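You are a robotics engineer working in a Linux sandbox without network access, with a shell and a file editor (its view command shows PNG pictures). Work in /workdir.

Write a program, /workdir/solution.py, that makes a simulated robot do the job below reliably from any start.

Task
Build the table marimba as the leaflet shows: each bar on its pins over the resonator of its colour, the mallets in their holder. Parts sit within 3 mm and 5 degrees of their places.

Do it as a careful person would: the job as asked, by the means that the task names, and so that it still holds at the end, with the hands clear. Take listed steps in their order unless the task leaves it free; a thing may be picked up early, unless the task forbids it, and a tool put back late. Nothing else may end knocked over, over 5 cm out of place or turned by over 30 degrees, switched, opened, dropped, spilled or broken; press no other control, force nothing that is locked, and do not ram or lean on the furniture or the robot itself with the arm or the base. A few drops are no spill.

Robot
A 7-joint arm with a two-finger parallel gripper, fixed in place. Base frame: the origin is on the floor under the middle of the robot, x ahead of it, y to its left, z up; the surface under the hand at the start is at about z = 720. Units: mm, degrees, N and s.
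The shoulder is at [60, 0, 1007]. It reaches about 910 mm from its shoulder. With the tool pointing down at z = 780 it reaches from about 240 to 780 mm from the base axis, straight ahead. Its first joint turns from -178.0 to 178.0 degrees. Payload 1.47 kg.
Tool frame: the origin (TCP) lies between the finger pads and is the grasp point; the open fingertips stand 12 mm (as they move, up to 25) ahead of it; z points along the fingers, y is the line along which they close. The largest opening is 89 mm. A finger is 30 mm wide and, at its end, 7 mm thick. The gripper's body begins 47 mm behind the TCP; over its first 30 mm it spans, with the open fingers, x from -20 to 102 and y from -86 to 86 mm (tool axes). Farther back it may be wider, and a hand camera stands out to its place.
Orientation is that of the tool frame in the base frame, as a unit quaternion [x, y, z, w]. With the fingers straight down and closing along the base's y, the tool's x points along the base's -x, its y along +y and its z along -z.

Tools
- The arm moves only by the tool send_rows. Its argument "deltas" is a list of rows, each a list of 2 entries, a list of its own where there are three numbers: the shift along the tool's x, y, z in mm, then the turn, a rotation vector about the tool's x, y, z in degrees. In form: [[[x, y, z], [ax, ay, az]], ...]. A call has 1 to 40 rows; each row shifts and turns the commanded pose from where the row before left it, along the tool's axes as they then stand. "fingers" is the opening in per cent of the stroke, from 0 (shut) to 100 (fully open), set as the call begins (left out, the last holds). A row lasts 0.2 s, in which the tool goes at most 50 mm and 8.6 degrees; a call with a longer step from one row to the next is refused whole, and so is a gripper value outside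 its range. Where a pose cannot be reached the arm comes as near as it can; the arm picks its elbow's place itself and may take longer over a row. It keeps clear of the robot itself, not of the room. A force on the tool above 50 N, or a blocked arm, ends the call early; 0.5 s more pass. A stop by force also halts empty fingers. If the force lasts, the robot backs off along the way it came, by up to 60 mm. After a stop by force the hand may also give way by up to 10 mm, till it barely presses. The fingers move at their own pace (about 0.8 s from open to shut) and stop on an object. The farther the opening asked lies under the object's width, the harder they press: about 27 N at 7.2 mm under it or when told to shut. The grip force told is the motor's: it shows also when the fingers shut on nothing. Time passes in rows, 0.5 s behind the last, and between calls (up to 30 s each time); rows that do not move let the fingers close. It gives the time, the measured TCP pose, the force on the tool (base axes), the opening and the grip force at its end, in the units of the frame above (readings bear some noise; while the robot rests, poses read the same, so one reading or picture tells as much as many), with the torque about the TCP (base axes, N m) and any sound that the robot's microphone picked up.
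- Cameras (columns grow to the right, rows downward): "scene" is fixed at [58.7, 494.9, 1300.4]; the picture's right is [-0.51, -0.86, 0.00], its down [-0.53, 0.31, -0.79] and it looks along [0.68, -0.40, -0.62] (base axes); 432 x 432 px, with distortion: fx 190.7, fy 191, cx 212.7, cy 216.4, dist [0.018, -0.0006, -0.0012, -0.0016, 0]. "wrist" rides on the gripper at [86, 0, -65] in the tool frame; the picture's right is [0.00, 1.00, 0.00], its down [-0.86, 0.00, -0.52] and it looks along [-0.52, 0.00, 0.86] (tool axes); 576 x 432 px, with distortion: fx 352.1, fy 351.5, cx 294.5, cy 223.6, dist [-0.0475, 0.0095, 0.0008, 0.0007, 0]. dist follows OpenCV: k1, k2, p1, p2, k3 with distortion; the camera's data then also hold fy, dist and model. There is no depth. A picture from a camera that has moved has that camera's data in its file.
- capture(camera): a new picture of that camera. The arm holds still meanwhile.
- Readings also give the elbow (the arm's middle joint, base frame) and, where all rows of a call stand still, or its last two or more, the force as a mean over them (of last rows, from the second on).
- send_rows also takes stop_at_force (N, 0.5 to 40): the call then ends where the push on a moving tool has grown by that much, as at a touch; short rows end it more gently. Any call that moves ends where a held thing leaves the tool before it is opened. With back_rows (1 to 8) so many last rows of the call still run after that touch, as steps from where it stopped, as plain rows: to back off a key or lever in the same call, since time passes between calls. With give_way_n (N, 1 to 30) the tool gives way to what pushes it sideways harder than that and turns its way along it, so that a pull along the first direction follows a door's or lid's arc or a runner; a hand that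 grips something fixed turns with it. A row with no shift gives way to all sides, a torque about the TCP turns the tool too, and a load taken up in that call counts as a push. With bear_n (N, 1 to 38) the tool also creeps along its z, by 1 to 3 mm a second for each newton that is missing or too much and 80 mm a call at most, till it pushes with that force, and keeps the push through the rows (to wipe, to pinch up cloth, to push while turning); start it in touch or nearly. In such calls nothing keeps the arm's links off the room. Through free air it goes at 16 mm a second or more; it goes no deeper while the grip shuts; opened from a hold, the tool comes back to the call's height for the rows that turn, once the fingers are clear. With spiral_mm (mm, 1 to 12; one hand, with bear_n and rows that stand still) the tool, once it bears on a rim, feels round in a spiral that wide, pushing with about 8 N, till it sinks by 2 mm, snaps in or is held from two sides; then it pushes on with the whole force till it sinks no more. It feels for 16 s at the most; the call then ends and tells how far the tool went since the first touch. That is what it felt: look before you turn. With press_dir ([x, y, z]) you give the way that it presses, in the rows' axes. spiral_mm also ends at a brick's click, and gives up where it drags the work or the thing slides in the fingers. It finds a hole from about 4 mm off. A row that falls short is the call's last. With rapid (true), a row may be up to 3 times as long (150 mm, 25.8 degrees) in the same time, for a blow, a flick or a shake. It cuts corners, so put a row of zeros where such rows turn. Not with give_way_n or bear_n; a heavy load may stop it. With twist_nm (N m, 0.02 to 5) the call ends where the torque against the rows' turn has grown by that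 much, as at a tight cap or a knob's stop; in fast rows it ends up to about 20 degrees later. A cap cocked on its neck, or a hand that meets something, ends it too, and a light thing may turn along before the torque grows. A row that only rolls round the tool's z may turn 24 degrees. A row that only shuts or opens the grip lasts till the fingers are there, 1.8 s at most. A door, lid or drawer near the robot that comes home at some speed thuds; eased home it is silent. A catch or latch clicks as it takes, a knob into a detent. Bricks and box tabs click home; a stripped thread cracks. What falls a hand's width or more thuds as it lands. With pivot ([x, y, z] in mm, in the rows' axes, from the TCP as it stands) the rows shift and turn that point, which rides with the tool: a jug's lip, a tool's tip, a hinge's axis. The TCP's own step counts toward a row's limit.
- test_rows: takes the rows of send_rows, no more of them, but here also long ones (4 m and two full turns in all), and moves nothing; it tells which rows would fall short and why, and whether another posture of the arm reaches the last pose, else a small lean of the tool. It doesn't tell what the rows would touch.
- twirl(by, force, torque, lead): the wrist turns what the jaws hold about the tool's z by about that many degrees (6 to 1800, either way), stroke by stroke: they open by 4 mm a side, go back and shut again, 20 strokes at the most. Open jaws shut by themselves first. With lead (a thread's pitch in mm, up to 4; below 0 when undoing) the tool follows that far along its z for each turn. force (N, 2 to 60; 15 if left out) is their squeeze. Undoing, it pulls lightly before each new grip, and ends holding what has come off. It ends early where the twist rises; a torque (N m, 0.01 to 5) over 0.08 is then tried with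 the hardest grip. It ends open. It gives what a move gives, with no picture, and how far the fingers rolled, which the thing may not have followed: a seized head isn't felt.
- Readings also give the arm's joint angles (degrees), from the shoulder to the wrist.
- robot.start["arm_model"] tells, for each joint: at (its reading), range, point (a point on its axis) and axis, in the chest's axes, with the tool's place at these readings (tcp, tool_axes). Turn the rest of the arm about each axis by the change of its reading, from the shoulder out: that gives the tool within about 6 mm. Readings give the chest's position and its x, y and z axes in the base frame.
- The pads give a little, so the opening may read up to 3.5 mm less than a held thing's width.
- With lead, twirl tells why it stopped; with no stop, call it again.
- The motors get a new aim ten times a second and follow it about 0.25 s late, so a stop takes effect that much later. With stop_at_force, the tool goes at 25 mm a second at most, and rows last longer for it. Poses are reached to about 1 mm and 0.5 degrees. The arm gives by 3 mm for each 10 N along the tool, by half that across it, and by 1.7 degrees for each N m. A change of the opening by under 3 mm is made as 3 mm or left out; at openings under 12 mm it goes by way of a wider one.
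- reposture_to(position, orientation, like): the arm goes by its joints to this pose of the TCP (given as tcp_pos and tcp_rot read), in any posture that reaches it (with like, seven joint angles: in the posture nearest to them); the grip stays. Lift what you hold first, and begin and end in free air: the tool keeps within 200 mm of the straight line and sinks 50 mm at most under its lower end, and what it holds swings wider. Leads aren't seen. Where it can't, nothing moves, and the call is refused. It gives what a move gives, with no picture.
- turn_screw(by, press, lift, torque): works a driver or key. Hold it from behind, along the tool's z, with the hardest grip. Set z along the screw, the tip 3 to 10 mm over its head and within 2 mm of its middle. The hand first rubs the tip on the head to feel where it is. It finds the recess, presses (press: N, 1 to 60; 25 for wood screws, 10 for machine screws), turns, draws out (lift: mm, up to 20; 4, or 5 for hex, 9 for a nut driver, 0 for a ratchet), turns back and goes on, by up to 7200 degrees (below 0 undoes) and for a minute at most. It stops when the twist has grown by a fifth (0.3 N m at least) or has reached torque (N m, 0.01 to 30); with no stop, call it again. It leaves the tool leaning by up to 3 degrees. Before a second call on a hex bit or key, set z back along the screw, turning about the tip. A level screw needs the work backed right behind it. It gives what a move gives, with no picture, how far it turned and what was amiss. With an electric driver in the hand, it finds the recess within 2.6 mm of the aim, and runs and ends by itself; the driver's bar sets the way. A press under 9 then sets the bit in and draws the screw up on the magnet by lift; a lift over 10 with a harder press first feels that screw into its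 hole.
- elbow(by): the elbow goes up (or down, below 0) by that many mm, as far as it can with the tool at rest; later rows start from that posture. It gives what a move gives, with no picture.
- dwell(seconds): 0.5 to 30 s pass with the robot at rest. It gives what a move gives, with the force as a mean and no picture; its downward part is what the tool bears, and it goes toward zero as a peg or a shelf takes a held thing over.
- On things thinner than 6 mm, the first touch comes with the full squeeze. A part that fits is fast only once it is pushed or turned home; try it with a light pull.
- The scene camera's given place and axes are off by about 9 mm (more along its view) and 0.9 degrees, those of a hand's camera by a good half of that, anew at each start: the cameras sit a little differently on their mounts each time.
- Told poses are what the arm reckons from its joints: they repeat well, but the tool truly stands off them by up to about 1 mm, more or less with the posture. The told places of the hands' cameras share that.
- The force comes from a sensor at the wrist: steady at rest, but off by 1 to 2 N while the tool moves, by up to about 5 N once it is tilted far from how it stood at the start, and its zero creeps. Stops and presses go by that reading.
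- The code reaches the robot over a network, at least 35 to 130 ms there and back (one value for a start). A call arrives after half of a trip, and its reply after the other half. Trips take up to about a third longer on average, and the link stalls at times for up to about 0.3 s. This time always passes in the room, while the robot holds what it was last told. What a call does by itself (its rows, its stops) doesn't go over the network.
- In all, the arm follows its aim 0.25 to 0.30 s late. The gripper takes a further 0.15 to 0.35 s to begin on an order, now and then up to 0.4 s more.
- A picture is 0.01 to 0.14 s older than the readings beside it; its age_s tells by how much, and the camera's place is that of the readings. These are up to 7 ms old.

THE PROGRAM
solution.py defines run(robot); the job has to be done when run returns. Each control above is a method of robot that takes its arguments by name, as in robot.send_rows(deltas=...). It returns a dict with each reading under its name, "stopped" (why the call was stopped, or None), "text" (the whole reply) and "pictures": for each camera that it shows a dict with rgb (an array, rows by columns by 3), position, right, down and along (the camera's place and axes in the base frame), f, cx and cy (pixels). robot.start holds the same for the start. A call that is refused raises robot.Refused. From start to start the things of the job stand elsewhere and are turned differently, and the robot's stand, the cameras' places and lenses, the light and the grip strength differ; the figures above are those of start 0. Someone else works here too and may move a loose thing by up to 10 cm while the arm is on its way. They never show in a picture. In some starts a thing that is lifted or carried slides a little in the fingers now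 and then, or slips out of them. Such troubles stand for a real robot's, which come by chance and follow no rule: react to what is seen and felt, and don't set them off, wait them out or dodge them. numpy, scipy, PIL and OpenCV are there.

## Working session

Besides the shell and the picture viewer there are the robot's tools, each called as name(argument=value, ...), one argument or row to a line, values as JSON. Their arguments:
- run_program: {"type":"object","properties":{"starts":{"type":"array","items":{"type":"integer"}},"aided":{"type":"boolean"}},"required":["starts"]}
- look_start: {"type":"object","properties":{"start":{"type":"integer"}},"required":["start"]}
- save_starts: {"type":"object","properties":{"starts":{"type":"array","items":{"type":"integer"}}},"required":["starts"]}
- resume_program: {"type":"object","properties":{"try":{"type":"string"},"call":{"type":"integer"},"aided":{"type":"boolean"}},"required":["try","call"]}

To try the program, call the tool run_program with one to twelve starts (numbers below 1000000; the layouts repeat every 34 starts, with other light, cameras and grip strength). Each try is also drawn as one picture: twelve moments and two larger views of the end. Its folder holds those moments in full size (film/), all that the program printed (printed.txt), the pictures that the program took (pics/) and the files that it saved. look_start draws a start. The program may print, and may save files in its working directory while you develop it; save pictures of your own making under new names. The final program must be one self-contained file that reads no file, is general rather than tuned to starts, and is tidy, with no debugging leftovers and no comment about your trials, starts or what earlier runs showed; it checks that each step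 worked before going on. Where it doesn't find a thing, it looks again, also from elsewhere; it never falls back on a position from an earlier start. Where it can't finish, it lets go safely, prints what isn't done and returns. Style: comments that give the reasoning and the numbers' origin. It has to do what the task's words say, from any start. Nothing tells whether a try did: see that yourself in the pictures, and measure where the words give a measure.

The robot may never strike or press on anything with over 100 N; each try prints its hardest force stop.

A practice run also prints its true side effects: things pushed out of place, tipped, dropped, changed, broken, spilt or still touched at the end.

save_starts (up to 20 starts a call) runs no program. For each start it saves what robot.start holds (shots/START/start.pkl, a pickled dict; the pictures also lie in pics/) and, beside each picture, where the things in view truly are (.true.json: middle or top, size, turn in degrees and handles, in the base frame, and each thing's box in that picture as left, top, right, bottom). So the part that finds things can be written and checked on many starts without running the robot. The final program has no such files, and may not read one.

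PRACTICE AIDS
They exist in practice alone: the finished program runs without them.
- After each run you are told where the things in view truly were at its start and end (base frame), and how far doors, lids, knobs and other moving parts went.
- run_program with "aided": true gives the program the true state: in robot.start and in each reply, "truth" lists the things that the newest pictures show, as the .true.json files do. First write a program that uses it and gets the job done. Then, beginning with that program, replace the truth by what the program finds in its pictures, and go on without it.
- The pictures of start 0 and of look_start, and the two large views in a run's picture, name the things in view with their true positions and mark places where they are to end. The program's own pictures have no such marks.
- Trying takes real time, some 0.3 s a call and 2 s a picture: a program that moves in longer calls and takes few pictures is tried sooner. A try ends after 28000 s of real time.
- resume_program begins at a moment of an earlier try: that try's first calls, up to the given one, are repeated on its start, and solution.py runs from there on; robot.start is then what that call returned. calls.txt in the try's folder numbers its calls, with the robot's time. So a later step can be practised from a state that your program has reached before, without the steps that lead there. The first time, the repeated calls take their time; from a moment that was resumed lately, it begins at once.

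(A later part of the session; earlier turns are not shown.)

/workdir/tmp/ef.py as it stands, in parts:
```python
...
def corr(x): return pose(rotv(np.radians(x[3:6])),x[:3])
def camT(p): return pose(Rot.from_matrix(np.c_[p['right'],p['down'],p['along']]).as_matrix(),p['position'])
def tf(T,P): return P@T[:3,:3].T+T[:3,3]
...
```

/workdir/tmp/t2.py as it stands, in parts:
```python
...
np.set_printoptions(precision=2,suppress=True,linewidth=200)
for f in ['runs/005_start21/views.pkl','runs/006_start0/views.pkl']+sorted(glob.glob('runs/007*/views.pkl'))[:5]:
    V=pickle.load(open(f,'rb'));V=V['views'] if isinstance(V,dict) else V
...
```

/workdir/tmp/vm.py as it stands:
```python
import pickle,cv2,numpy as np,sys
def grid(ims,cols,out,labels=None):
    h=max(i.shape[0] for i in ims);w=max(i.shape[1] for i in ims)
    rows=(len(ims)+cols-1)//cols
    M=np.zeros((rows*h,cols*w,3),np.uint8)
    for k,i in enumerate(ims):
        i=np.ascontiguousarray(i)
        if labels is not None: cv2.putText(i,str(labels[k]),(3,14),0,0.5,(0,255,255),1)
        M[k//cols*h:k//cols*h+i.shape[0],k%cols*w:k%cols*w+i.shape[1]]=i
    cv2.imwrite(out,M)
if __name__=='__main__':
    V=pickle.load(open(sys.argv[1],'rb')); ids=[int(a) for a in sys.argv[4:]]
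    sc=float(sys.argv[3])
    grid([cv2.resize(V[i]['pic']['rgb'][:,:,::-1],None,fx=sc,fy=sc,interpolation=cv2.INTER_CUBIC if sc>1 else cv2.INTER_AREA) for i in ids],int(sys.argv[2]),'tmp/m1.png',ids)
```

```bash
mkdir -p /workdir/src; cd /workdir; cat > src/a_geometry.py <<'E'
"""Builds the table marimba: resonators, front panel, pin rails, bars, mallets, in the leaflet's order.

Every part is a known solid. Colour says roughly where it is; fitting its edges to the wrist camera's
pictures says where it is to a few tenths of a millimetre, on the table, in the fingers and in its place.
Grips are chosen by trying the hand's shape against everything seen. Parts are lowered by feel.
Units are mm, degrees and N. A pose is a 4 x 4 matrix in the base frame unless said otherwise.
"""
import itertools

import cv2
import numpy as np
from scipy.spatial.transform import Rotation

# ---------------------------------------------------------------------------------------------- geometry

X, Y, Z = np.eye(3)


def rot(vector):
    """The rotation matrix of a rotation vector in degrees."""
    return cv2.Rodrigues(np.radians(np.asarray(vector, float)))[0]


def rot_vector(matrix):
    return Rotation.from_matrix(matrix).as_rotvec(degrees=True)


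def pose(place=(0, 0, 0), axes=np.eye(3)):
    matrix = np.eye(4)
    matrix[:3, :3], matrix[:3, 3] = axes, place
    return matrix


def turn(vector):
    return pose(axes=rot(vector))


def inverse(matrix):
    return pose(-matrix[:3, :3].T @ matrix[:3, 3], matrix[:3, :3].T)


def apply(matrix, points):
    """Carries points (n, 3) by one pose, or by each of a stack of poses."""
    return np.asarray(points, float) @ np.swapaxes(matrix[..., :3, :3], -1, -2) + (
        matrix[..., None, :3, 3] if matrix.ndim > 2 else matrix[:3, 3])


def nudge(matrix, shift, vector=(0, 0, 0)):
    """The pose shifted, and turned about its own origin, along the base's axes."""
    return pose(matrix[:3, 3] + shift, rot(vector) @ matrix[:3, :3])


def difference(start, end):
    """The shift and the turn, along the base's axes, that nudge start into end."""
    return end[:3, 3] - start[:3, 3], rot_vector(end[:3, :3] @ start[:3, :3].T)


def apart(one, other):
    return tuple(np.linalg.norm(part) for part in difference(one, other))


def unit(vectors):
    return vectors / (np.linalg.norm(vectors, axis=-1, keepdims=True) + 1e-12)


def angle(one, other):
    return np.degrees(np.arccos(np.clip(unit(one) @ unit(other), -1, 1)))


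class Boxes:
    """A set of oriented boxes: what hides things from the camera and what the hand may hit."""

    def __init__(self, middle, axes, half):
        self.middle, self.axes, self.half = middle, axes, half

    @staticmethod
    def of(spans):
        """From rows of (x0, x1, y0, y1, z0, z1)."""
        spans = np.array(spans, float).reshape(-1, 3, 2)
        return Boxes(spans.mean(2), np.tile(np.eye(3), (len(spans), 1, 1)), np.ptp(spans, axis=2) / 2)

    @staticmethod
    def join(sets):
        sets = [Boxes.of([])] + list(sets)
        return Boxes(*(np.concatenate([getattr(s, field) for s in sets]) for field in ("middle", "axes", "half")))

    def at(self, matrix):
        return Boxes(apply(matrix, self.middle), matrix[:3, :3] @ self.axes, self.half)

    def pick(self, which):
        return Boxes(self.middle[which], self.axes[which], self.half[which])

    def grown(self, by):
        return Boxes(self.middle, self.axes, self.half + by)

    def hide(self, eye, points):
        """Which points lie behind a box. Boxes are shrunk a little so that none hides its own surface."""
        if not len(points):
            return np.zeros(0, bool)
        rays = points - eye
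        way = unit(rays.mean(0))
        to_box = self.middle - eye
        spread = np.arccos(np.clip(unit(rays) @ way, -1, 1)).max()
        size = np.arcsin(np.minimum(np.linalg.norm(self.half, axis=1) / np.linalg.norm(to_box, axis=1), 1))
        near = self.pick((np.arccos(np.clip(unit(to_box) @ way, -1, 1)) < spread + size) | (size > 1.5))
        origin = np.einsum("mi,mij->mj", eye - near.middle, near.axes)[:, None]
        along = rays @ near.axes + 1e-9
        half = near.half[:, None] - 0.3
        one, other = (-half - origin) / along, (half - origin) / along
        enter, leave = np.minimum(one, other).max(2), np.maximum(one, other).min(2)
        return ((enter < leave) & (enter < 1) & (leave > 0)).any(0)

    def gaps(self, others, poses, far=25.0):
        """For this set carried to each of the poses, the least gap to the others (below 0: overlap).

        The gap is the widest one along the 15 separating axes of two boxes, so it never overstates.
        """
        poses = np.asarray(poses).reshape(-1, 4, 4)
        least = np.full(len(poses), far)
        middle = apply(poses, self.middle)
        radius = np.linalg.norm(self.half, axis=1)
        if not len(poses) or not len(others.middle):
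            return least
        span = np.einsum("mij,mj->mi", abs(others.axes), others.half) + radius.max() + far
        others = others.pick(((others.middle + span > middle.min((0, 1))) &
                              (others.middle - span < middle.max((0, 1)))).all(1))
        local = np.einsum("nkmi,mij->nkmj", middle[:, :, None] - others.middle, others.axes)
        outside = np.linalg.norm(np.maximum(abs(local) - others.half, 0), axis=3)
        n, k, m = np.nonzero(outside < radius[:, None] + far)
        t, a, b = local[n, k, m], others.half[m], self.half[k]
        r = np.swapaxes(others.axes[m], 1, 2) @ poses[n, :3, :3] @ self.axes[k]
        size = abs(r)
        gap = np.maximum((abs(t) - a - np.einsum("nij,nj->ni", size, b)).max(1),
                         (abs(np.einsum("ni,nij->nj", t, r)) - b - np.einsum("ni,nij->nj", a, size)).max(1))
        for i, j in itertools.product(range(3), repeat=2):
            i1, i2, j1, j2 = (i + 1) % 3, (i + 2) % 3, (j + 1) % 3, (j + 2) % 3
            length = np.hypot(r[:, i1, j], r[:, i2, j])
            cross = (abs(t[:, i2] * r[:, i1, j] - t[:, i1] * r[:, i2, j])
                     - a[:, i1] * size[:, i2, j] - a[:, i2] * size[:, i1, j]
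                     - b[:, j1] * size[:, i, j2] - b[:, j2] * size[:, i, j1])
            gap = np.where(length > 0.01, np.maximum(gap, cross / np.maximum(length, 0.01)), gap)
        np.minimum.at(least, n, gap)
        return least


E
cat > src/b_shapes.py <<'E'
# ------------------------------------------------------------------------------------------------ shapes
# The kit's sizes are measured, by edge fits to pictures from many sides; they hold to about 0.2 mm.

COLOURS = ["red", "orange", "yellow", "green", "teal", "blue", "purple"]    # the leaflet's order, left to right
PAINTS = COLOURS + ["rosewood", "mahogany", "pale", "felt", "black", "grey", "paper"]


class Shape:
    """A solid as the camera sees it (edges, painted spots) and as the hand meets it (boxes)."""

    def __init__(self, step):
        self.step = step        # spacing of the sample points on edges
        self.edges = []         # rows: point, tangent, the two faces' normals, 1 if it shows only as an outline
        self.spots = []         # rows: point, normal, index of the paint
        self.boxes = []

    def line(self, start, end, one=Z, other=Z, outline=False):
        start, end = np.array(start, float), np.array(end, float)
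        count = max(1, round(np.linalg.norm(end - start) / self.step))
        for share in (np.arange(count) + 1) / (count + 1):
            self.edges.append(np.r_[start + share * (end - start), unit(end - start), one, other, outline])

    def loop(self, corners, normal=Z):
        for start, end in zip(corners, np.roll(corners, -1, 0)):
            self.line(start, end, normal, normal)

    def loft(self, rings, ends=(True, True), smooth=False):
        """The edges of a solid through rings of corners, given from the top down and anticlockwise."""
        rings = np.array(rings, float)
        ahead = np.roll(rings, -1, 1)
        sides = unit(np.cross(rings[1:] + ahead[1:] - rings[:-1] - ahead[:-1], (ahead - rings)[:-1]))
        faces = [np.tile(Z, (rings.shape[1], 1)), *sides, np.tile(-Z, (rings.shape[1], 1))]
        for level, corner in np.ndindex(rings.shape[:2]):
            last = level == len(rings) - 1
            if (level or ends[0]) and (not last or ends[1]):
                self.line(rings[level, corner], ahead[level, corner],
                          faces[level][corner], faces[level + 1][corner], smooth)
            if not last:
                self.line(rings[level, corner], rings[level + 1, corner],
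                          sides[level, corner], sides[level, corner - 1], smooth)

    def block(self, x0, x1, y0, y1, z0, z1, foot=True):
        self.boxes.append((x0, x1, y0, y1, z0, z1))
        self.loft([oblong(x0, x1, y0, y1, z1), oblong(x0, x1, y0, y1, z0)], (True, foot))

    def paint(self, name, xs, ys, zs, normal=Z):
        for point in itertools.product(xs, ys, zs):
            self.spots.append(np.r_[point, normal, PAINTS.index(name)])

    def paint_round(self, name, half, across, zs):
        """Spots on the four sides of a square tube."""
        for side in (1, -1):
            self.paint(name, [side * half], across, zs, side * X)
            self.paint(name, across, [side * half], zs, side * Y)

    def done(self):
        self.edges, self.spots = np.array(self.edges), np.array(self.spots).reshape(-1, 7)
        self.boxes = Boxes.of(self.boxes)
        return self


def oblong(x0, x1, y0, y1, z):
    return np.array([(x0, y0, z), (x1, y0, z), (x1, y1, z), (x0, y1, z)], float)


def square(half, z, y=0):
    return oblong(-half, half, y - half, y + half, z)


def circle(radius, z, x=0, y=0, corners=12):
    way = np.arange(corners) * 2 * np.pi / corners
    return np.c_[x + radius * np.cos(way), y + radius * np.sin(way), np.full(corners, z)]


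# The frame's origin is on the table, under its middle hole; x points away from the player and y to the left.
TABLE_Z = 720.0         # as the task says; the fit refines it
TRAY_TOP, RACK_TOP, WALL_TOP, DOWEL_TOP, SLOT_FLOOR, HOLDER_TOP = 9.0, 124.0, 130.0, 141.0, 78.0, 87.0
PITCH = 45.0            # of holes, pins and bars
SLOT_X = -66.0
RAIL_X, RAIL_SLOPE = 40.0, 0.06     # the rails lie at x = +-(40 + 0.06 y)
RAIL_HOLE = 172.3
HOLDER_X, HOLDER_Y = 24.0, -197.0


def frame_shape():
    shape = Shape(7)
    for side in (1, -1):
        inner, outer = side * 165.2, side * 178.8
        shape.boxes.append((-77.7, 77.7, *sorted((inner, outer)), 47, WALL_TOP))
        shape.loft([oblong(-77.7, 77.7, *sorted((inner, outer)), z) for z in (WALL_TOP, 47)], (True, False))
        slot = [(SLOT_X + dx, y, WALL_TOP) for dx, y in ((-3.8, inner), (-3.8, side * 170), (3.8, side * 170),
                                                         (3.8, inner))]
        for start, end in zip(slot, slot[1:]):
            shape.line(start, end)
        for x in (1, -1):
            shape.boxes.append((*sorted((x * 50, x * 78)), *sorted((inner, outer)), TRAY_TOP, 47))
            dowel = x * (RAIL_X + RAIL_SLOPE * side * 172)
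            shape.boxes.append((dowel - 3.5, dowel + 3.5, side * 172 - 3.5, side * 172 + 3.5, WALL_TOP, DOWEL_TOP))
            shape.line((x * 24.95, 0, RACK_TOP), (x * 24.95, inner, RACK_TOP), Z, x * X)
        shape.loop(circle(4.5, HOLDER_TOP, side * HOLDER_X, HOLDER_Y))
        shape.paint("mahogany", (-55, -15, 15, 70), [side * 172], [WALL_TOP])
        shape.paint("grey", (-30, 0), (side * 40, side * 90), [TRAY_TOP])
    for hole in range(-3, 4):
        shape.loop(square(13.6, RACK_TOP, hole * PITCH))
        shape.paint("mahogany", (-19, 19), [hole * PITCH], [RACK_TOP])
    shape.paint("mahogany", [0], np.arange(-2.5, 3) * PITCH, [RACK_TOP])
    shape.boxes += [(-25, 25, -165, 165, RACK_TOP - 7, RACK_TOP), (55, 63, -165, 165, 81, 100)]
    shape.block(-39.8, 39.8, -208, -178.8, 52, HOLDER_TOP)
    return shape.done()


def tray_boxes():
    """The table and the kit's tray, which holds the frame in corner blocks, about the frame's origin."""
    spans = [(-330, 480, -700, 700, -60, 0), (-230, 110, -450, 440, -10, TRAY_TOP),
             (-7, 37, 218, 427, 0, 39), (-7, 37, -392, -238, 0, 39), (-70, 30, -443, -417, 0, 39)]     # stands
    for x in (-88, -173):
        spans += [(x - 4, x + 4, 217, 425, 0, 16), (x - 4, x + 4, -394, -238, 0, 16)]    # ribs under the bars
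    for x, y in itertools.product((1, -1), repeat=2):
        spans.append((*sorted((x * 64, x * 86)), *sorted((y * 164, y * 187)), 0, 19))    # corner blocks
        spans.append((*sorted((-124 + x * 3.5, -124 + x * 10)), y * 125 - 16, y * 125 + 6, 0, 24))  # panel's clips
    return Boxes.of(spans)


COLLAR = 12.0


def resonator_shape(colour):
    """A square tube with a blunt point; the origin is in the middle of the collar's top."""
    length = 105 - 8 * COLOURS.index(colour)
    shape = Shape(4.5)
    shape.loft([square(16, 0), square(16, -COLLAR)])
    shape.loft([square(13, -COLLAR), square(13, 20 - length), square(4, -length)], (False, True))
    shape.loop(square(10, 0))
    shape.boxes = [(-16, 16, -16, 16, -COLLAR, 0), (-13, 13, -13, 13, 20 - length, -COLLAR),
                   (-8, 8, -8, 8, 8 - length, 20 - length), (-4, 4, -4, 4, -length, 8 - length)]
    shape.paint(colour, (-13, 13), (-13, 0, 13), [0])
    shape.paint(colour, [0], (-13, 13), [0])
    shape.paint_round(colour, 16, (-11, 0, 11), [-6])
    shape.paint_round("pale", 13, (-6, 6), np.linspace(-22, 22 - length, 3))
    shape.length = length
    return shape.done()


def bar_shape(colour):
    """Lies along x; the origin is its middle."""
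    rank = COLOURS.index(colour)
    half, hole = 85.6 - 4.82 * rank, RAIL_X + RAIL_SLOPE * PITCH * (3 - rank)
    shape = Shape(6)
    shape.block(-half, half, -13.9, 13.9, -6, 6)
    for end, side in itertools.product((1, -1), repeat=2):
        shape.loop(circle(3.55, side * 6, end * hole, corners=10), side * Z)
        shape.line((end * 12.5, -14, side * 6), (end * 12.5, 14, side * 6), side * Z, side * Z)
        shape.paint(colour, [end * 7], (-8, 0, 8), [side * 6], side * Z)
        shape.paint(colour, [end * 7], [side * 14], [0], side * Y)
        shape.paint("rosewood", (end * 21, end * (half - 7)), (-8, 8), [side * 6], side * Z)
        shape.paint("rosewood", (end * 21, end * (half - 7)), [side * 14], [0], side * Y)
    shape.length = 2 * half
    return shape.done()


PIN = 19.0      # how far a pin stands out of its rail


def rail_shape():
    """Lies along x; the origin is the middle of the wood."""
    shape = Shape(8)
    shape.block(-184, 184, -7.1, 7.1, -7, 7)
    shape.loop(oblong(-151, 151, -3.7, 3.7, 7))
    for end in (1, -1):
        shape.loop(circle(4.2, 7, end * RAIL_HOLE))
        shape.paint("pale", (end * 160, end * 180), [0], [7])
        shape.paint("pale", np.arange(-160, 161, 40), [end * 7], [0], end * Y)
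    for x in np.arange(-3, 4) * PITCH * RAIL_HOLE / 172:
        shape.loft([circle(2, z, x, corners=8) for z in (7 + PIN - 3, 8)], (False, False), smooth=True)
        shape.boxes.append((x - 2, x + 2, -2, 2, 7, 7 + PIN))
    shape.paint("felt", np.r_[np.arange(-3, 3) * PITCH + 15, np.arange(-3, 3) * PITCH + 30], [0], [7])
    shape.length = 368
    return shape.done()


def panel_shape():
    """Stands along x on its long edge; the origin is its middle. Both faces bear the same inlay."""
    shape = Shape(8)
    shape.block(-168.9, 168.9, -3.05, 3.05, -24, 24)
    for side in (1, -1):
        shape.paint("pale", np.linspace(-160, 160, 12), [0], [side * 24], side * Z)
    shape.length = 338
    return shape.done()


def mallet_shape():
    """A 7 mm stick under a barrel-shaped head; the origin is the head's middle."""
    shape = Shape(9)
    shape.loft([circle(radius, z, corners=16) for radius, z in
                ((9, 12), (11.4, 7), (12, 0), (11.4, -7), (9, -12))], smooth=True)
    shape.loft([circle(3.5, z, corners=16) for z in (-12, -147)], (False, True), smooth=True)
    shape.boxes = [(-8, 8, -8, 8, -12, 12), (-2.4, 2.4, -2.4, 2.4, -147, -12)]
    shape.paint("black", (-5, 5), (-5, 5), [12])
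    shape.paint_round("black", 11.5, [0], (-4, 4))
    shape.paint_round("pale", 3.5, [0], np.linspace(-30, -110, 4))
    shape.length = 159
    return shape.done()


def leaflet_shape():
    """An A3 sheet on a stand; the origin is the middle of its lower edge and z runs up the sheet."""
    shape = Shape(12)
    shape.loop(np.array([(0, -210, 0), (0, 210, 0), (0, 210, 297), (0, -210, 297)]), -X)
    shape.paint("paper", [0], np.linspace(-200, 200, 15), (4, 75), -X)
    shape.paint("paper", [0], (-206, 206), np.linspace(20, 200, 6), -X)
    shape.boxes = [(0, 60, -212, 212, -5, 300)]
    return shape.done()


LEAFLET_LEAN = 28.5


def fingertip(opening):
    """How far the fingertips stand ahead of the TCP: they ride on 55 mm links, from 12 mm when open to 25."""
    return np.sqrt(55 ** 2 - (opening / 2 - 9.04) ** 2) - 29.64


def finger_boxes(opening):
    """Each finger is a 7 mm plate with a narrower backing, a knuckle and a link (tool frame)."""
    tip, spans = fingertip(opening), []
    for side in (1, -1):
        for half, inner, outer, front, back in ((16, 0, 7, 2.5, 38), (13, 0, 7, 0, 2.5), (9, 7, 12.5, 10.5, 42),
                                                (14, 0, 21, 38, 58), (8, 10, 33, 48, 62), (8, 10, 43, 60, 90)):
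            spans.append((-half, half, *sorted((side * (opening / 2 + inner), side * (opening / 2 + outer))),
                          tip - back, tip - front))
    return Boxes.of(spans)


# The palm, the wrist, the box on the palm's back and the camera on its bracket, which slants by 31 degrees.
PALM = Boxes.join([Boxes.of([(-30, 30, -57, 57, -90, -47), (-39, 39, -55, 55, -170, -90),
                             (-50, 50, -58, 58, -310, -170), (-62, -30, -19, 19, -128, -84)]),
                   Boxes.of([(-16, 16, -17, 17, -42, -8), (-78, -16, -8, 8, -37, -22)]).at(
                       pose((86.25, 0, -64.65), rot(-31.12 * Y)))])


def hand_boxes(opening):
    return Boxes.join([finger_boxes(opening), PALM])


E
cat > src/c_seeing.py <<'E'
# ------------------------------------------------------------------------------------------------ seeing

# The wrist camera's told place on the tool, as in the task; its axes are right, down and along.
MOUNT = pose((86.25, 0, -64.65), np.c_[(0, 1, 0), (-0.8561, 0, -0.5168), (-0.5168, 0, 0.8561)])

# Per paint: hue in degrees, its tolerance, the range of saturation and the range of brightness.
TINTS = {"red": (0, 9, 0.40, 1, 0.25, 1), "orange": (29, 7, 0.55, 1, 0.45, 1), "yellow": (53, 7, 0.40, 1, 0.35, 1),
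         "green": (115, 25, 0.25, 1, 0.12, 1), "teal": (178, 16, 0.28, 1, 0.15, 1),
         "blue": (228, 16, 0.28, 1, 0.15, 1), "purple": (282, 22, 0.25, 1, 0.12, 1),
         "rosewood": (6, 14, 0.2, 0.9, 0.05, 0.75), "mahogany": (20, 7, 0.35, 0.85, 0.15, 1),
         "pale": (38, 11, 0.2, 0.8, 0.2, 1), "felt": (358, 14, 0.35, 1, 0.2, 1), "black": (0, 360, 0, 1, 0, 0.3),
         "grey": (0, 360, 0, 0.18, 0.25, 1), "paper": (0, 360, 0, 0.15, 0.55, 1)}


class Picture:
    """A picture of the wrist camera. mount_error is the camera's true pose in its told one."""

    def __init__(self, data, opening, mount_error):
        self.rgb = np.asarray(data["rgb"], np.float32)
        self.focal = np.array([data["f"], data.get("fy", data["f"])])
        self.centre = np.array([data["cx"], data["cy"]])
        self.dist = np.array(data.get("dist", np.zeros(5)), float)
        self.size = np.array(self.rgb.shape[1::-1])
        axes = Rotation.from_matrix(np.c_[data["right"], data["down"], data["along"]]).as_matrix()
        self.told = pose(data["position"], axes)
        self.tool = self.told @ inverse(MOUNT)
        self.camera = self.told @ mount_error
        self.fingers = finger_boxes(opening).grown(0.8).at(self.tool)
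        self._paints = self._slopes = None

    @property
    def eye(self):
        return self.camera[:3, 3]

    def project(self, points):
        """Pixels of points, and which of them lie in the picture."""
        local = (points - self.eye) @ self.camera[:3, :3]
        depth = np.maximum(local[..., 2], 1)
        x, y = local[..., 0] / depth, local[..., 1] / depth
        k1, k2, p1, p2, k3 = self.dist
        r2 = np.minimum(x * x + y * y, 2)
        gain = 1 + r2 * (k1 + r2 * (k2 + r2 * k3))
        pixels = np.stack([x * gain + 2 * p1 * x * y + p2 * (r2 + 2 * x * x),
                           y * gain + 2 * p2 * x * y + p1 * (r2 + 2 * y * y)], -1) * self.focal + self.centre
        return pixels, (local[..., 2] > 20) & (pixels > 3).all(-1) & (pixels < self.size - 4).all(-1)

    def rays(self, pixels):
        matrix = np.array([[self.focal[0], 0, self.centre[0]], [0, self.focal[1], self.centre[1]], [0, 0, 1]])
        flat = cv2.undistortPoints(np.asarray(pixels, float).reshape(-1, 1, 2), matrix, self.dist)[:, 0]
        return unit(np.c_[flat, np.ones(len(flat))] @ self.camera[:3, :3].T)

    def sees(self, points, boxes):
        return self.project(points)[1] & ~Boxes.join([boxes, self.fingers]).hide(self.eye, points)

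    @property
    def paints(self):
        """Per paint, a map of how well each pixel agrees with it, from 0 to 1."""
        if self._paints is None:
            hue, saturation, value = cv2.split(cv2.cvtColor(cv2.GaussianBlur(self.rgb / 255, (0, 0), 0.8),
                                                            cv2.COLOR_RGB2HSV))
            maps = []
            for name in PAINTS:
                middle, width, s0, s1, v0, v1 = TINTS[name]
                off = np.maximum(abs((hue - middle + 180) % 360 - 180) - width, 0) / 4
                off += (np.maximum(s0 - saturation, 0) + np.maximum(saturation - s1, 0)) / 0.1
                off += (np.maximum(v0 - value, 0) + np.maximum(value - v1, 0)) / 0.1
                maps.append(np.exp(-off * off).astype(np.float16))
            self._paints = np.array(maps)
        return self._paints

    @property
    def slopes(self):
        """Per direction (8 of them), a map of how much the colour steps that way within about 3 pixels."""
        if self._slopes is None:
            soft = cv2.GaussianBlur(self.rgb, (0, 0), 1.0)
            across, down = (cv2.Sobel(soft, cv2.CV_32F, *order, scale=1 / 8) for order in ((1, 0), (0, 1)))
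            xx, xy, yy = ((one * other).sum(2) for one, other in ((across, across), (across, down), (down, down)))
            strength = np.minimum(np.sqrt(xx + yy) / 16, 1)
            way = np.arctan2(2 * xy, xx - yy) / 2
            self._slopes = np.array([cv2.GaussianBlur(cv2.dilate(strength * np.cos(way - np.pi * k / 8) ** 8,
                                                                 np.ones((3, 3))), (0, 0), 1.5)
                                     for k in range(8)], np.float16)
        return self._slopes

    def edge_points(self, edges, at, boxes):
        """Of a shape's edge samples, those in sight: their index, pixel and normal in the picture."""
        points = apply(at, edges[:, :3])
        view = unit(self.eye - points) @ at[:3, :3]
        one, other = (view * edges[:, 6:9]).sum(1), (view * edges[:, 9:12]).sum(1)
        # A face seen nearly edge on puts two edges on one pixel row, so only its outline counts.
        outline = one * other < 0
        sharp = (np.maximum(one, other) > 0.1) & (np.minimum(abs(one), abs(other)) > 0.06)
        index = np.nonzero(np.where(edges[:, 12] > 0, outline, sharp))[0]
        index = index[self.sees(points[index], boxes)]
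        pixels = self.project(points[index])[0]
        tangents = unit(self.project(points[index] + edges[index, 3:6] @ at[:3, :3].T)[0] - pixels)
        return index, pixels, tangents[:, ::-1] * (1, -1)

    def find_edges(self, pixels, normals, reach):
        """Along each normal, the offset to the best colour step within reach pixels (nan if there is none)."""
        if not len(pixels):
            return np.zeros(0)
        steps = np.arange(-reach - 1, reach + 1.01, 0.5)
        line = pixels[:, None] + steps[:, None] * normals[:, None]
        aside = normals[:, None, ::-1] * (1, -1)
        profile = sum(cv2.remap(self.rgb, (line + k * aside).astype(np.float32), None, cv2.INTER_CUBIC,
                                borderMode=cv2.BORDER_REPLICATE) for k in (-1, 0, 1)) / 3
        # Steps are taken relative to the brightness, so that edges in shade count as well.
        slope = np.linalg.norm(profile[:, 2:] - profile[:, :-2], axis=2)
        contrast = slope[:, 1:-1] / (0.35 + profile[:, 2:-2].max(2) / 255)
        peak = (slope[:, 1:-1] >= slope[:, 2:]) & (slope[:, 1:-1] >= slope[:, :-2]) & (contrast > 9)
        merit = peak * np.minimum(contrast, 40) * np.exp(-(steps[2:-2] / reach) ** 2)
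        rows, best = np.arange(len(pixels)), merit.argmax(1)
        before, top, after = (slope[rows, best + k] for k in range(3))
        offset = steps[best + 2] + 0.25 * (before - after) / np.minimum(before - 2 * top + after, -1e-6)
        return np.where(merit.max(1) > 0, offset, np.nan)

    def measure(self, shape, at, boxes, reach):
        """Edge samples found in the picture: their places, how far off each is (pixels), and how that
        changes as the point moves (pixels per mm, base axes)."""
        index, pixels, normals = self.edge_points(shape.edges, at, boxes)
        offset = self.find_edges(pixels, normals, reach)
        found = np.isfinite(offset)
        points = apply(at, shape.edges[index[found], :3])
        local = (points - self.eye) @ self.camera[:3, :3]
        scaled = normals[found] * self.focal / local[:, 2:]
        change = np.c_[scaled, -(scaled * local[:, :2]).sum(1) / local[:, 2]] @ self.camera[:3, :3].T
        return points, offset[found], change


def pose_rows(points, change, origin, axes=np.eye(3)):
    """How edge offsets change with a shift (mm) and a turn (degrees) about origin, both along axes."""
    return np.c_[change @ axes, np.radians(np.cross(points - origin, change)) @ axes]


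def robust_step(rows, offsets, reach, stiffness, pull):
    """A Gauss-Newton step that heeds outliers little; a prior of that stiffness pulls it towards pull."""
    step = np.zeros(rows.shape[1])
    for scale in (0.7, 0.4, 0.25):
        weight = 1 / (1 + ((offsets - rows @ step) / (scale * reach)) ** 2)
        step = np.linalg.solve(rows.T @ (rows * weight[:, None]) + np.diag(stiffness),
                               rows.T @ (weight * offsets) + stiffness * pull)
    return step


LOOSE = (8, 8, 8, 10, 10, 10)               # how far a pose may stray from its guess: mm along, degrees about
LEVEL = (8, 8, 2, 0.05, 0.05, 5)            # the same for a thing that stands on the table
FINE = (3, 2, 2)                            # search widths in pixels, one per round, from a good guess
WIDE = (7, 6, 4, 4, 3, 2, 2)


def fit(shape, guess, pictures, boxes, reaches=WIDE, play=LOOSE, axes=np.eye(3)):
    """Moves a shape till its edges lie on those of the pictures."""
    at = guess
    for reach in reaches:
        hiding = Boxes.join([boxes, shape.boxes.at(at)])
        points, offsets, change = (np.concatenate(part) for part in
                                   zip(*(picture.measure(shape, at, hiding, reach) for picture in pictures)))
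        pull = (np.array(difference(at, guess)) @ axes).ravel()
        step = robust_step(pose_rows(points, change, at[:3, 3], axes), offsets, reach,
                           1 / np.square(play, dtype=float), pull)
        at = nudge(at, axes @ step[:3], axes @ step[3:])
    return at


class Match:
    """How well pictures bear out a shape at a pose: shares of its edges and paints that are found."""

    def __init__(self, shape, at, pictures, boxes, within=1.0):
        hiding = Boxes.join([boxes, shape.boxes.at(at)])
        hits, agreement, names = [], [], []
        points = apply(at, shape.spots[:, :3])
        for picture in pictures:
            _, pixels, normals = picture.edge_points(shape.edges, at, hiding)
            hits.append(np.nan_to_num(abs(picture.find_edges(pixels, normals, 2)), nan=9) < within)
            facing = ((unit(picture.eye - points) @ at[:3, :3]) * shape.spots[:, 3:6]).sum(1) > 0.25
            index = np.nonzero(facing & picture.sees(points, hiding))[0]
            column, row = np.rint(picture.project(points[index])[0]).astype(int).T
            names.append(shape.spots[index, 6].astype(int))
            agreement.append(picture.paints[names[-1], row, column].astype(float))
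        hits, agreement, names = (np.concatenate(part) for part in (hits, agreement, names))
        self.count = len(hits)
        self.edges = hits.sum() / (len(hits) + 4)
        self.paint = min([agreement[names == name].mean() for name in set(names) if (names == name).sum() > 2],
                         default=0.5)
        self.score = self.edges + 0.4 * self.paint


def rough_scores(shape, poses, pictures, boxes, samples=70):
    """A quick and forgiving Match for many poses at once. Poses near each other share what hides them."""
    edges = shape.edges[shape.edges[:, 12] == 0]
    edges = edges[np.linspace(0, len(edges) - 1, min(samples, len(edges))).astype(int)]
    sums = np.zeros((4, len(poses)))
    for picture in pictures:
        eyes = np.einsum("ni,nij->nj", picture.eye - poses[:, :3, 3], poses[:, :3, :3])[:, None]
        clear = clear_map(picture, boxes, poses[:, :3, 3].mean(0))

        def look(points, facing):
            pixels, inside = picture.project(apply(poses, points))
            column, row = np.moveaxis(np.rint(pixels * inside[..., None]).astype(int), -1, 0)
            return pixels, row, column, facing & inside & clear[row, column]

        view = unit(eyes - edges[:, :3])
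        pixels, row, column, seen = look(edges[:, :3], np.maximum((view * edges[:, 6:9]).sum(2),
                                                                 (view * edges[:, 9:12]).sum(2)) > 0.1)
        tangent = picture.project(apply(poses, edges[:, :3] + edges[:, 3:6]))[0] - pixels
        way = np.rint(np.arctan2(tangent[..., 0], -tangent[..., 1]) * 8 / np.pi).astype(int) % 8
        sums[:2] += (picture.slopes[way, row, column] * seen).sum(1, dtype=float), seen.sum(1)
        spots = shape.spots
        _, row, column, seen = look(spots[:, :3], (unit(eyes - spots[:, :3]) * spots[:, 3:6]).sum(2) > 0.25)
        sums[2:] += (picture.paints[spots[:, 6].astype(int), row, column] * seen).sum(1, dtype=float), seen.sum(1)
    return sums[0] / (sums[1] + 8) + sums[2] / (sums[3] + 4)


def clear_map(picture, boxes, near):
    """The pixels through which the camera sees down to 35 mm above a point, worked out on an 8 pixel grid."""
    columns, rows = np.meshgrid(*(np.arange(4, size, 8) for size in picture.size))
    rays = picture.rays(np.c_[columns.ravel(), rows.ravel()])
    ends = picture.eye + rays * ((near[2] + 35 - picture.eye[2]) / np.minimum(rays[:, 2:], -0.1))
    clear = ~Boxes.join([boxes, picture.fingers]).hide(picture.eye, ends).reshape(columns.shape)
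    return cv2.resize(clear.astype(np.uint8), tuple(picture.size), interpolation=cv2.INTER_NEAREST) > 0


def calibrate(shape, at, pictures, mount_error):
    """Fits the frame's pose and the camera's seat on its mount together, to pictures from several sides.

    Each told camera pose may be off by itself too, by about 0.2 mm and 0.05 degrees. The mount is off by
    about 5 mm and half a degree, as the task says.
    """
    count = len(pictures)
    own = np.zeros((count, 6))
    play = np.r_[20, 20, 5, 0.05, 0.05, 5, 8, 8, 8, 1, 1, 1, np.tile([0.2] * 3 + [0.05] * 3, count)]
    for reach in (9, 8, 6, 5, 4, 3, 2, 2):
        rows, offsets = [], []
        for k, picture in enumerate(pictures):
            picture.camera = picture.told @ pose(own[k, :3], rot(own[k, 3:])) @ mount_error
            points, offset, change = picture.measure(shape, at, shape.boxes.at(at), reach)
            row = np.zeros((len(points), len(play)))
            row[:, :6] = pose_rows(points, change, at[:3, 3])
            row[:, 6:12] = row[:, 12 + 6 * k:18 + 6 * k] = -pose_rows(points, change, picture.eye,
                                                                      picture.camera[:3, :3])
            rows.append(row)
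            offsets.append(offset)
        pull = -np.r_[0, 0, at[2, 3] - TABLE_Z, rot_vector(at[:3, :3])[:2], 0,
                      mount_error[:3, 3], rot_vector(mount_error[:3, :3]), own.ravel()]
        step = robust_step(np.vstack(rows), np.concatenate(offsets), reach, 1 / play ** 2, pull)
        at = nudge(at, step[:3], step[3:6])
        mount_error = mount_error @ pose(step[6:9], rot(step[9:12]))
        own += step[12:].reshape(-1, 6)
    return at, mount_error


E
cat > build.sh <<'E'
#!/bin/bash
cd /workdir; cat src/[a-z]_*.py > ${1:-marimba.py}
E
chmod +x build.sh; ./build.sh
cat > tmp/common.py <<'E'
import sys,pickle,glob,time,os
sys.path.insert(0,'/workdir');sys.path.insert(0,'/workdir/tmp')
from marimba import *
from vm import grid
np.set_printoptions(precision=2,suppress=True,linewidth=200)
def draw(pic,items,sc=2,crop=None):
    im=cv2.resize(pic.rgb[:,:,::-1].astype(np.uint8),None,fx=sc,fy=sc,interpolation=cv2.INTER_CUBIC)
    B=Boxes.join([s.boxes.at(T) for s,T in items])
    for s,T in items:
        i,px,n=pic.edge_points(s.edges,T,B);t=n[:,::-1]*(1,-1)
        for a,b in zip(px-t,px+t):
            cv2.line(im,tuple((((a+.5)*sc-.5)*16).astype(int)),tuple((((b+.5)*sc-.5)*16).astype(int)),(255,0,255),1,cv2.LINE_AA,4)
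    if crop is not None:
        c=pic.project(crop[0][None])[0][0]*sc;h=crop[1]
        im=cv2.getRectSubPix(im,(2*h,2*h),(float(c[0]),float(c[1])))
    return im
E
cat > tmp/t3.py <<'E'
from common import *
S=frame_shape()
for f in sorted(glob.glob('runs/007*/views.pkl')):
    D=pickle.load(open(f,'rb'));P=[Picture(v['pic'],88.7,np.eye(4)) for v in D['views']]
    t=time.time()
    T,E=calibrate(S,pose(D['F']+[0,0,720]),P,np.eye(4))
    T2,E2=calibrate(S,T,[P[i] for i in(0,1,3,-3,-1)],np.eye(4))
    for p in P:p.camera=p.told@E
    m=Match(S,T,P,Boxes.of([]))
    print(f[5:16],T[:3,3]-D['F'],rot_vector(T[:3,:3]),E[:3,3],rot_vector(E[:3,:3]),'sub',E2[:3,3]-E[:3,3],round(m.edges,2),round(m.paint,2),round(time.time()-t,1))
    pickle.dump((T,E),open(f.replace('views','cal'),'wb'))
E
python3 tmp/t3.py
```

```text
007_start11 [  0.06  -0.14 721.03] [0.01 0.01 0.03] [0.31 2.88 0.17] [-0.1  -0.11 -0.37] sub [-0.07 -0.03  0.06] 0.97 0.98 1.5
007_start15 [ -0.6    0.45 719.76] [0.   0.02 0.05] [-0.44 -0.65  2.56] [ 0.16 -0.21  0.01] sub [-0.17  0.04 -0.06] 0.97 0.99 1.4
007_start17 [ -0.93  -0.54 720.22] [ 0.    0.02 -0.03] [ 3.64 -1.74 -3.28] [0.05 0.26 0.32] sub [-0.46  0.29 -0.32] 0.97 1.0 1.6
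007_start20 [ -0.    -0.38 720.49] [ 0.03  0.04 -0.07] [ 1.04 -6.74  7.32] [-0.36 -0.42  0.69] sub [-0.44  0.51 -0.59] 0.97 1.0 1.4
007_start23 [  0.97   0.05 719.75] [ 0.04  0.   -0.03] [ 0.7  -1.51 -4.12] [0.38 0.17 0.14] sub [-0.03 -0.04  0.12] 0.96 0.95 1.6
007_start27 [  0.52  -0.18 720.08] [-0.    0.01 -0.04] [-1.82 -2.56  8.47] [-0.33 -0.1  -0.12] sub [ 0.08  0.11 -0.16] 0.98 0.96 1.6
007_start29 [  0.81   1.4  720.73] [-0.13 -0.03 -0.07] [0.04 5.97 9.6 ] [ 0.61 -0.1   0.09] sub [ 4.2  -4.53 -4.36] 0.5 0.89 1.3
007_start3/ [  0.07  -1.28 721.83] [-0.06  0.01 -0.14] [-0.87  8.63 -2.75] [0.81 0.59 0.42] sub [  5.54 -11.29   9.58] 0.35 0.58 1.4
007_start30 [  0.1   -0.11 720.04] [ 0.01  0.03 -0.02] [ 2.11  0.83 -1.49] [0.07 0.37 0.77] sub [-0.15 -0.07  0.01] 0.98 0.88 1.4
007_start32 [ -1.92  -0.88 719.58] [-0.02  0.04 -0.03] [-0.35  1.98 -0.8 ] [ 0.21 -0.59  0.34] sub [ 0.03  0.06 -0.44] 0.87 1.0 1.5
007_start5/ [  0.08   0.13 719.73] [ 0.02 -0.01  0.09] [-3.42 -2.03  2.72] [-0.24  0.09  0.16] sub [-0.07  0.04 -0.04] 0.97 0.98 1.4
007_start8/ [  0.06  -0.7  720.13] [-0.    0.02 -0.03] [ 4.26 -2.13  1.51] [0.02 0.43 0.21] sub [-0.22 -0.1   0.06] 0.98 0.94 1.4
```

```bash
cd /workdir; ls; cat build.sh; wc -l src/*
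```

```text
build.sh
marimba.py
pics
runs
shots
solution.py
src
start0
tmp
#!/bin/bash
cd /workdir; cat src/[a-z]_*.py > ${1:-marimba.py}
  145 src/a_geometry.py
  244 src/b_shapes.py
  252 src/c_seeing.py
  641 total
```

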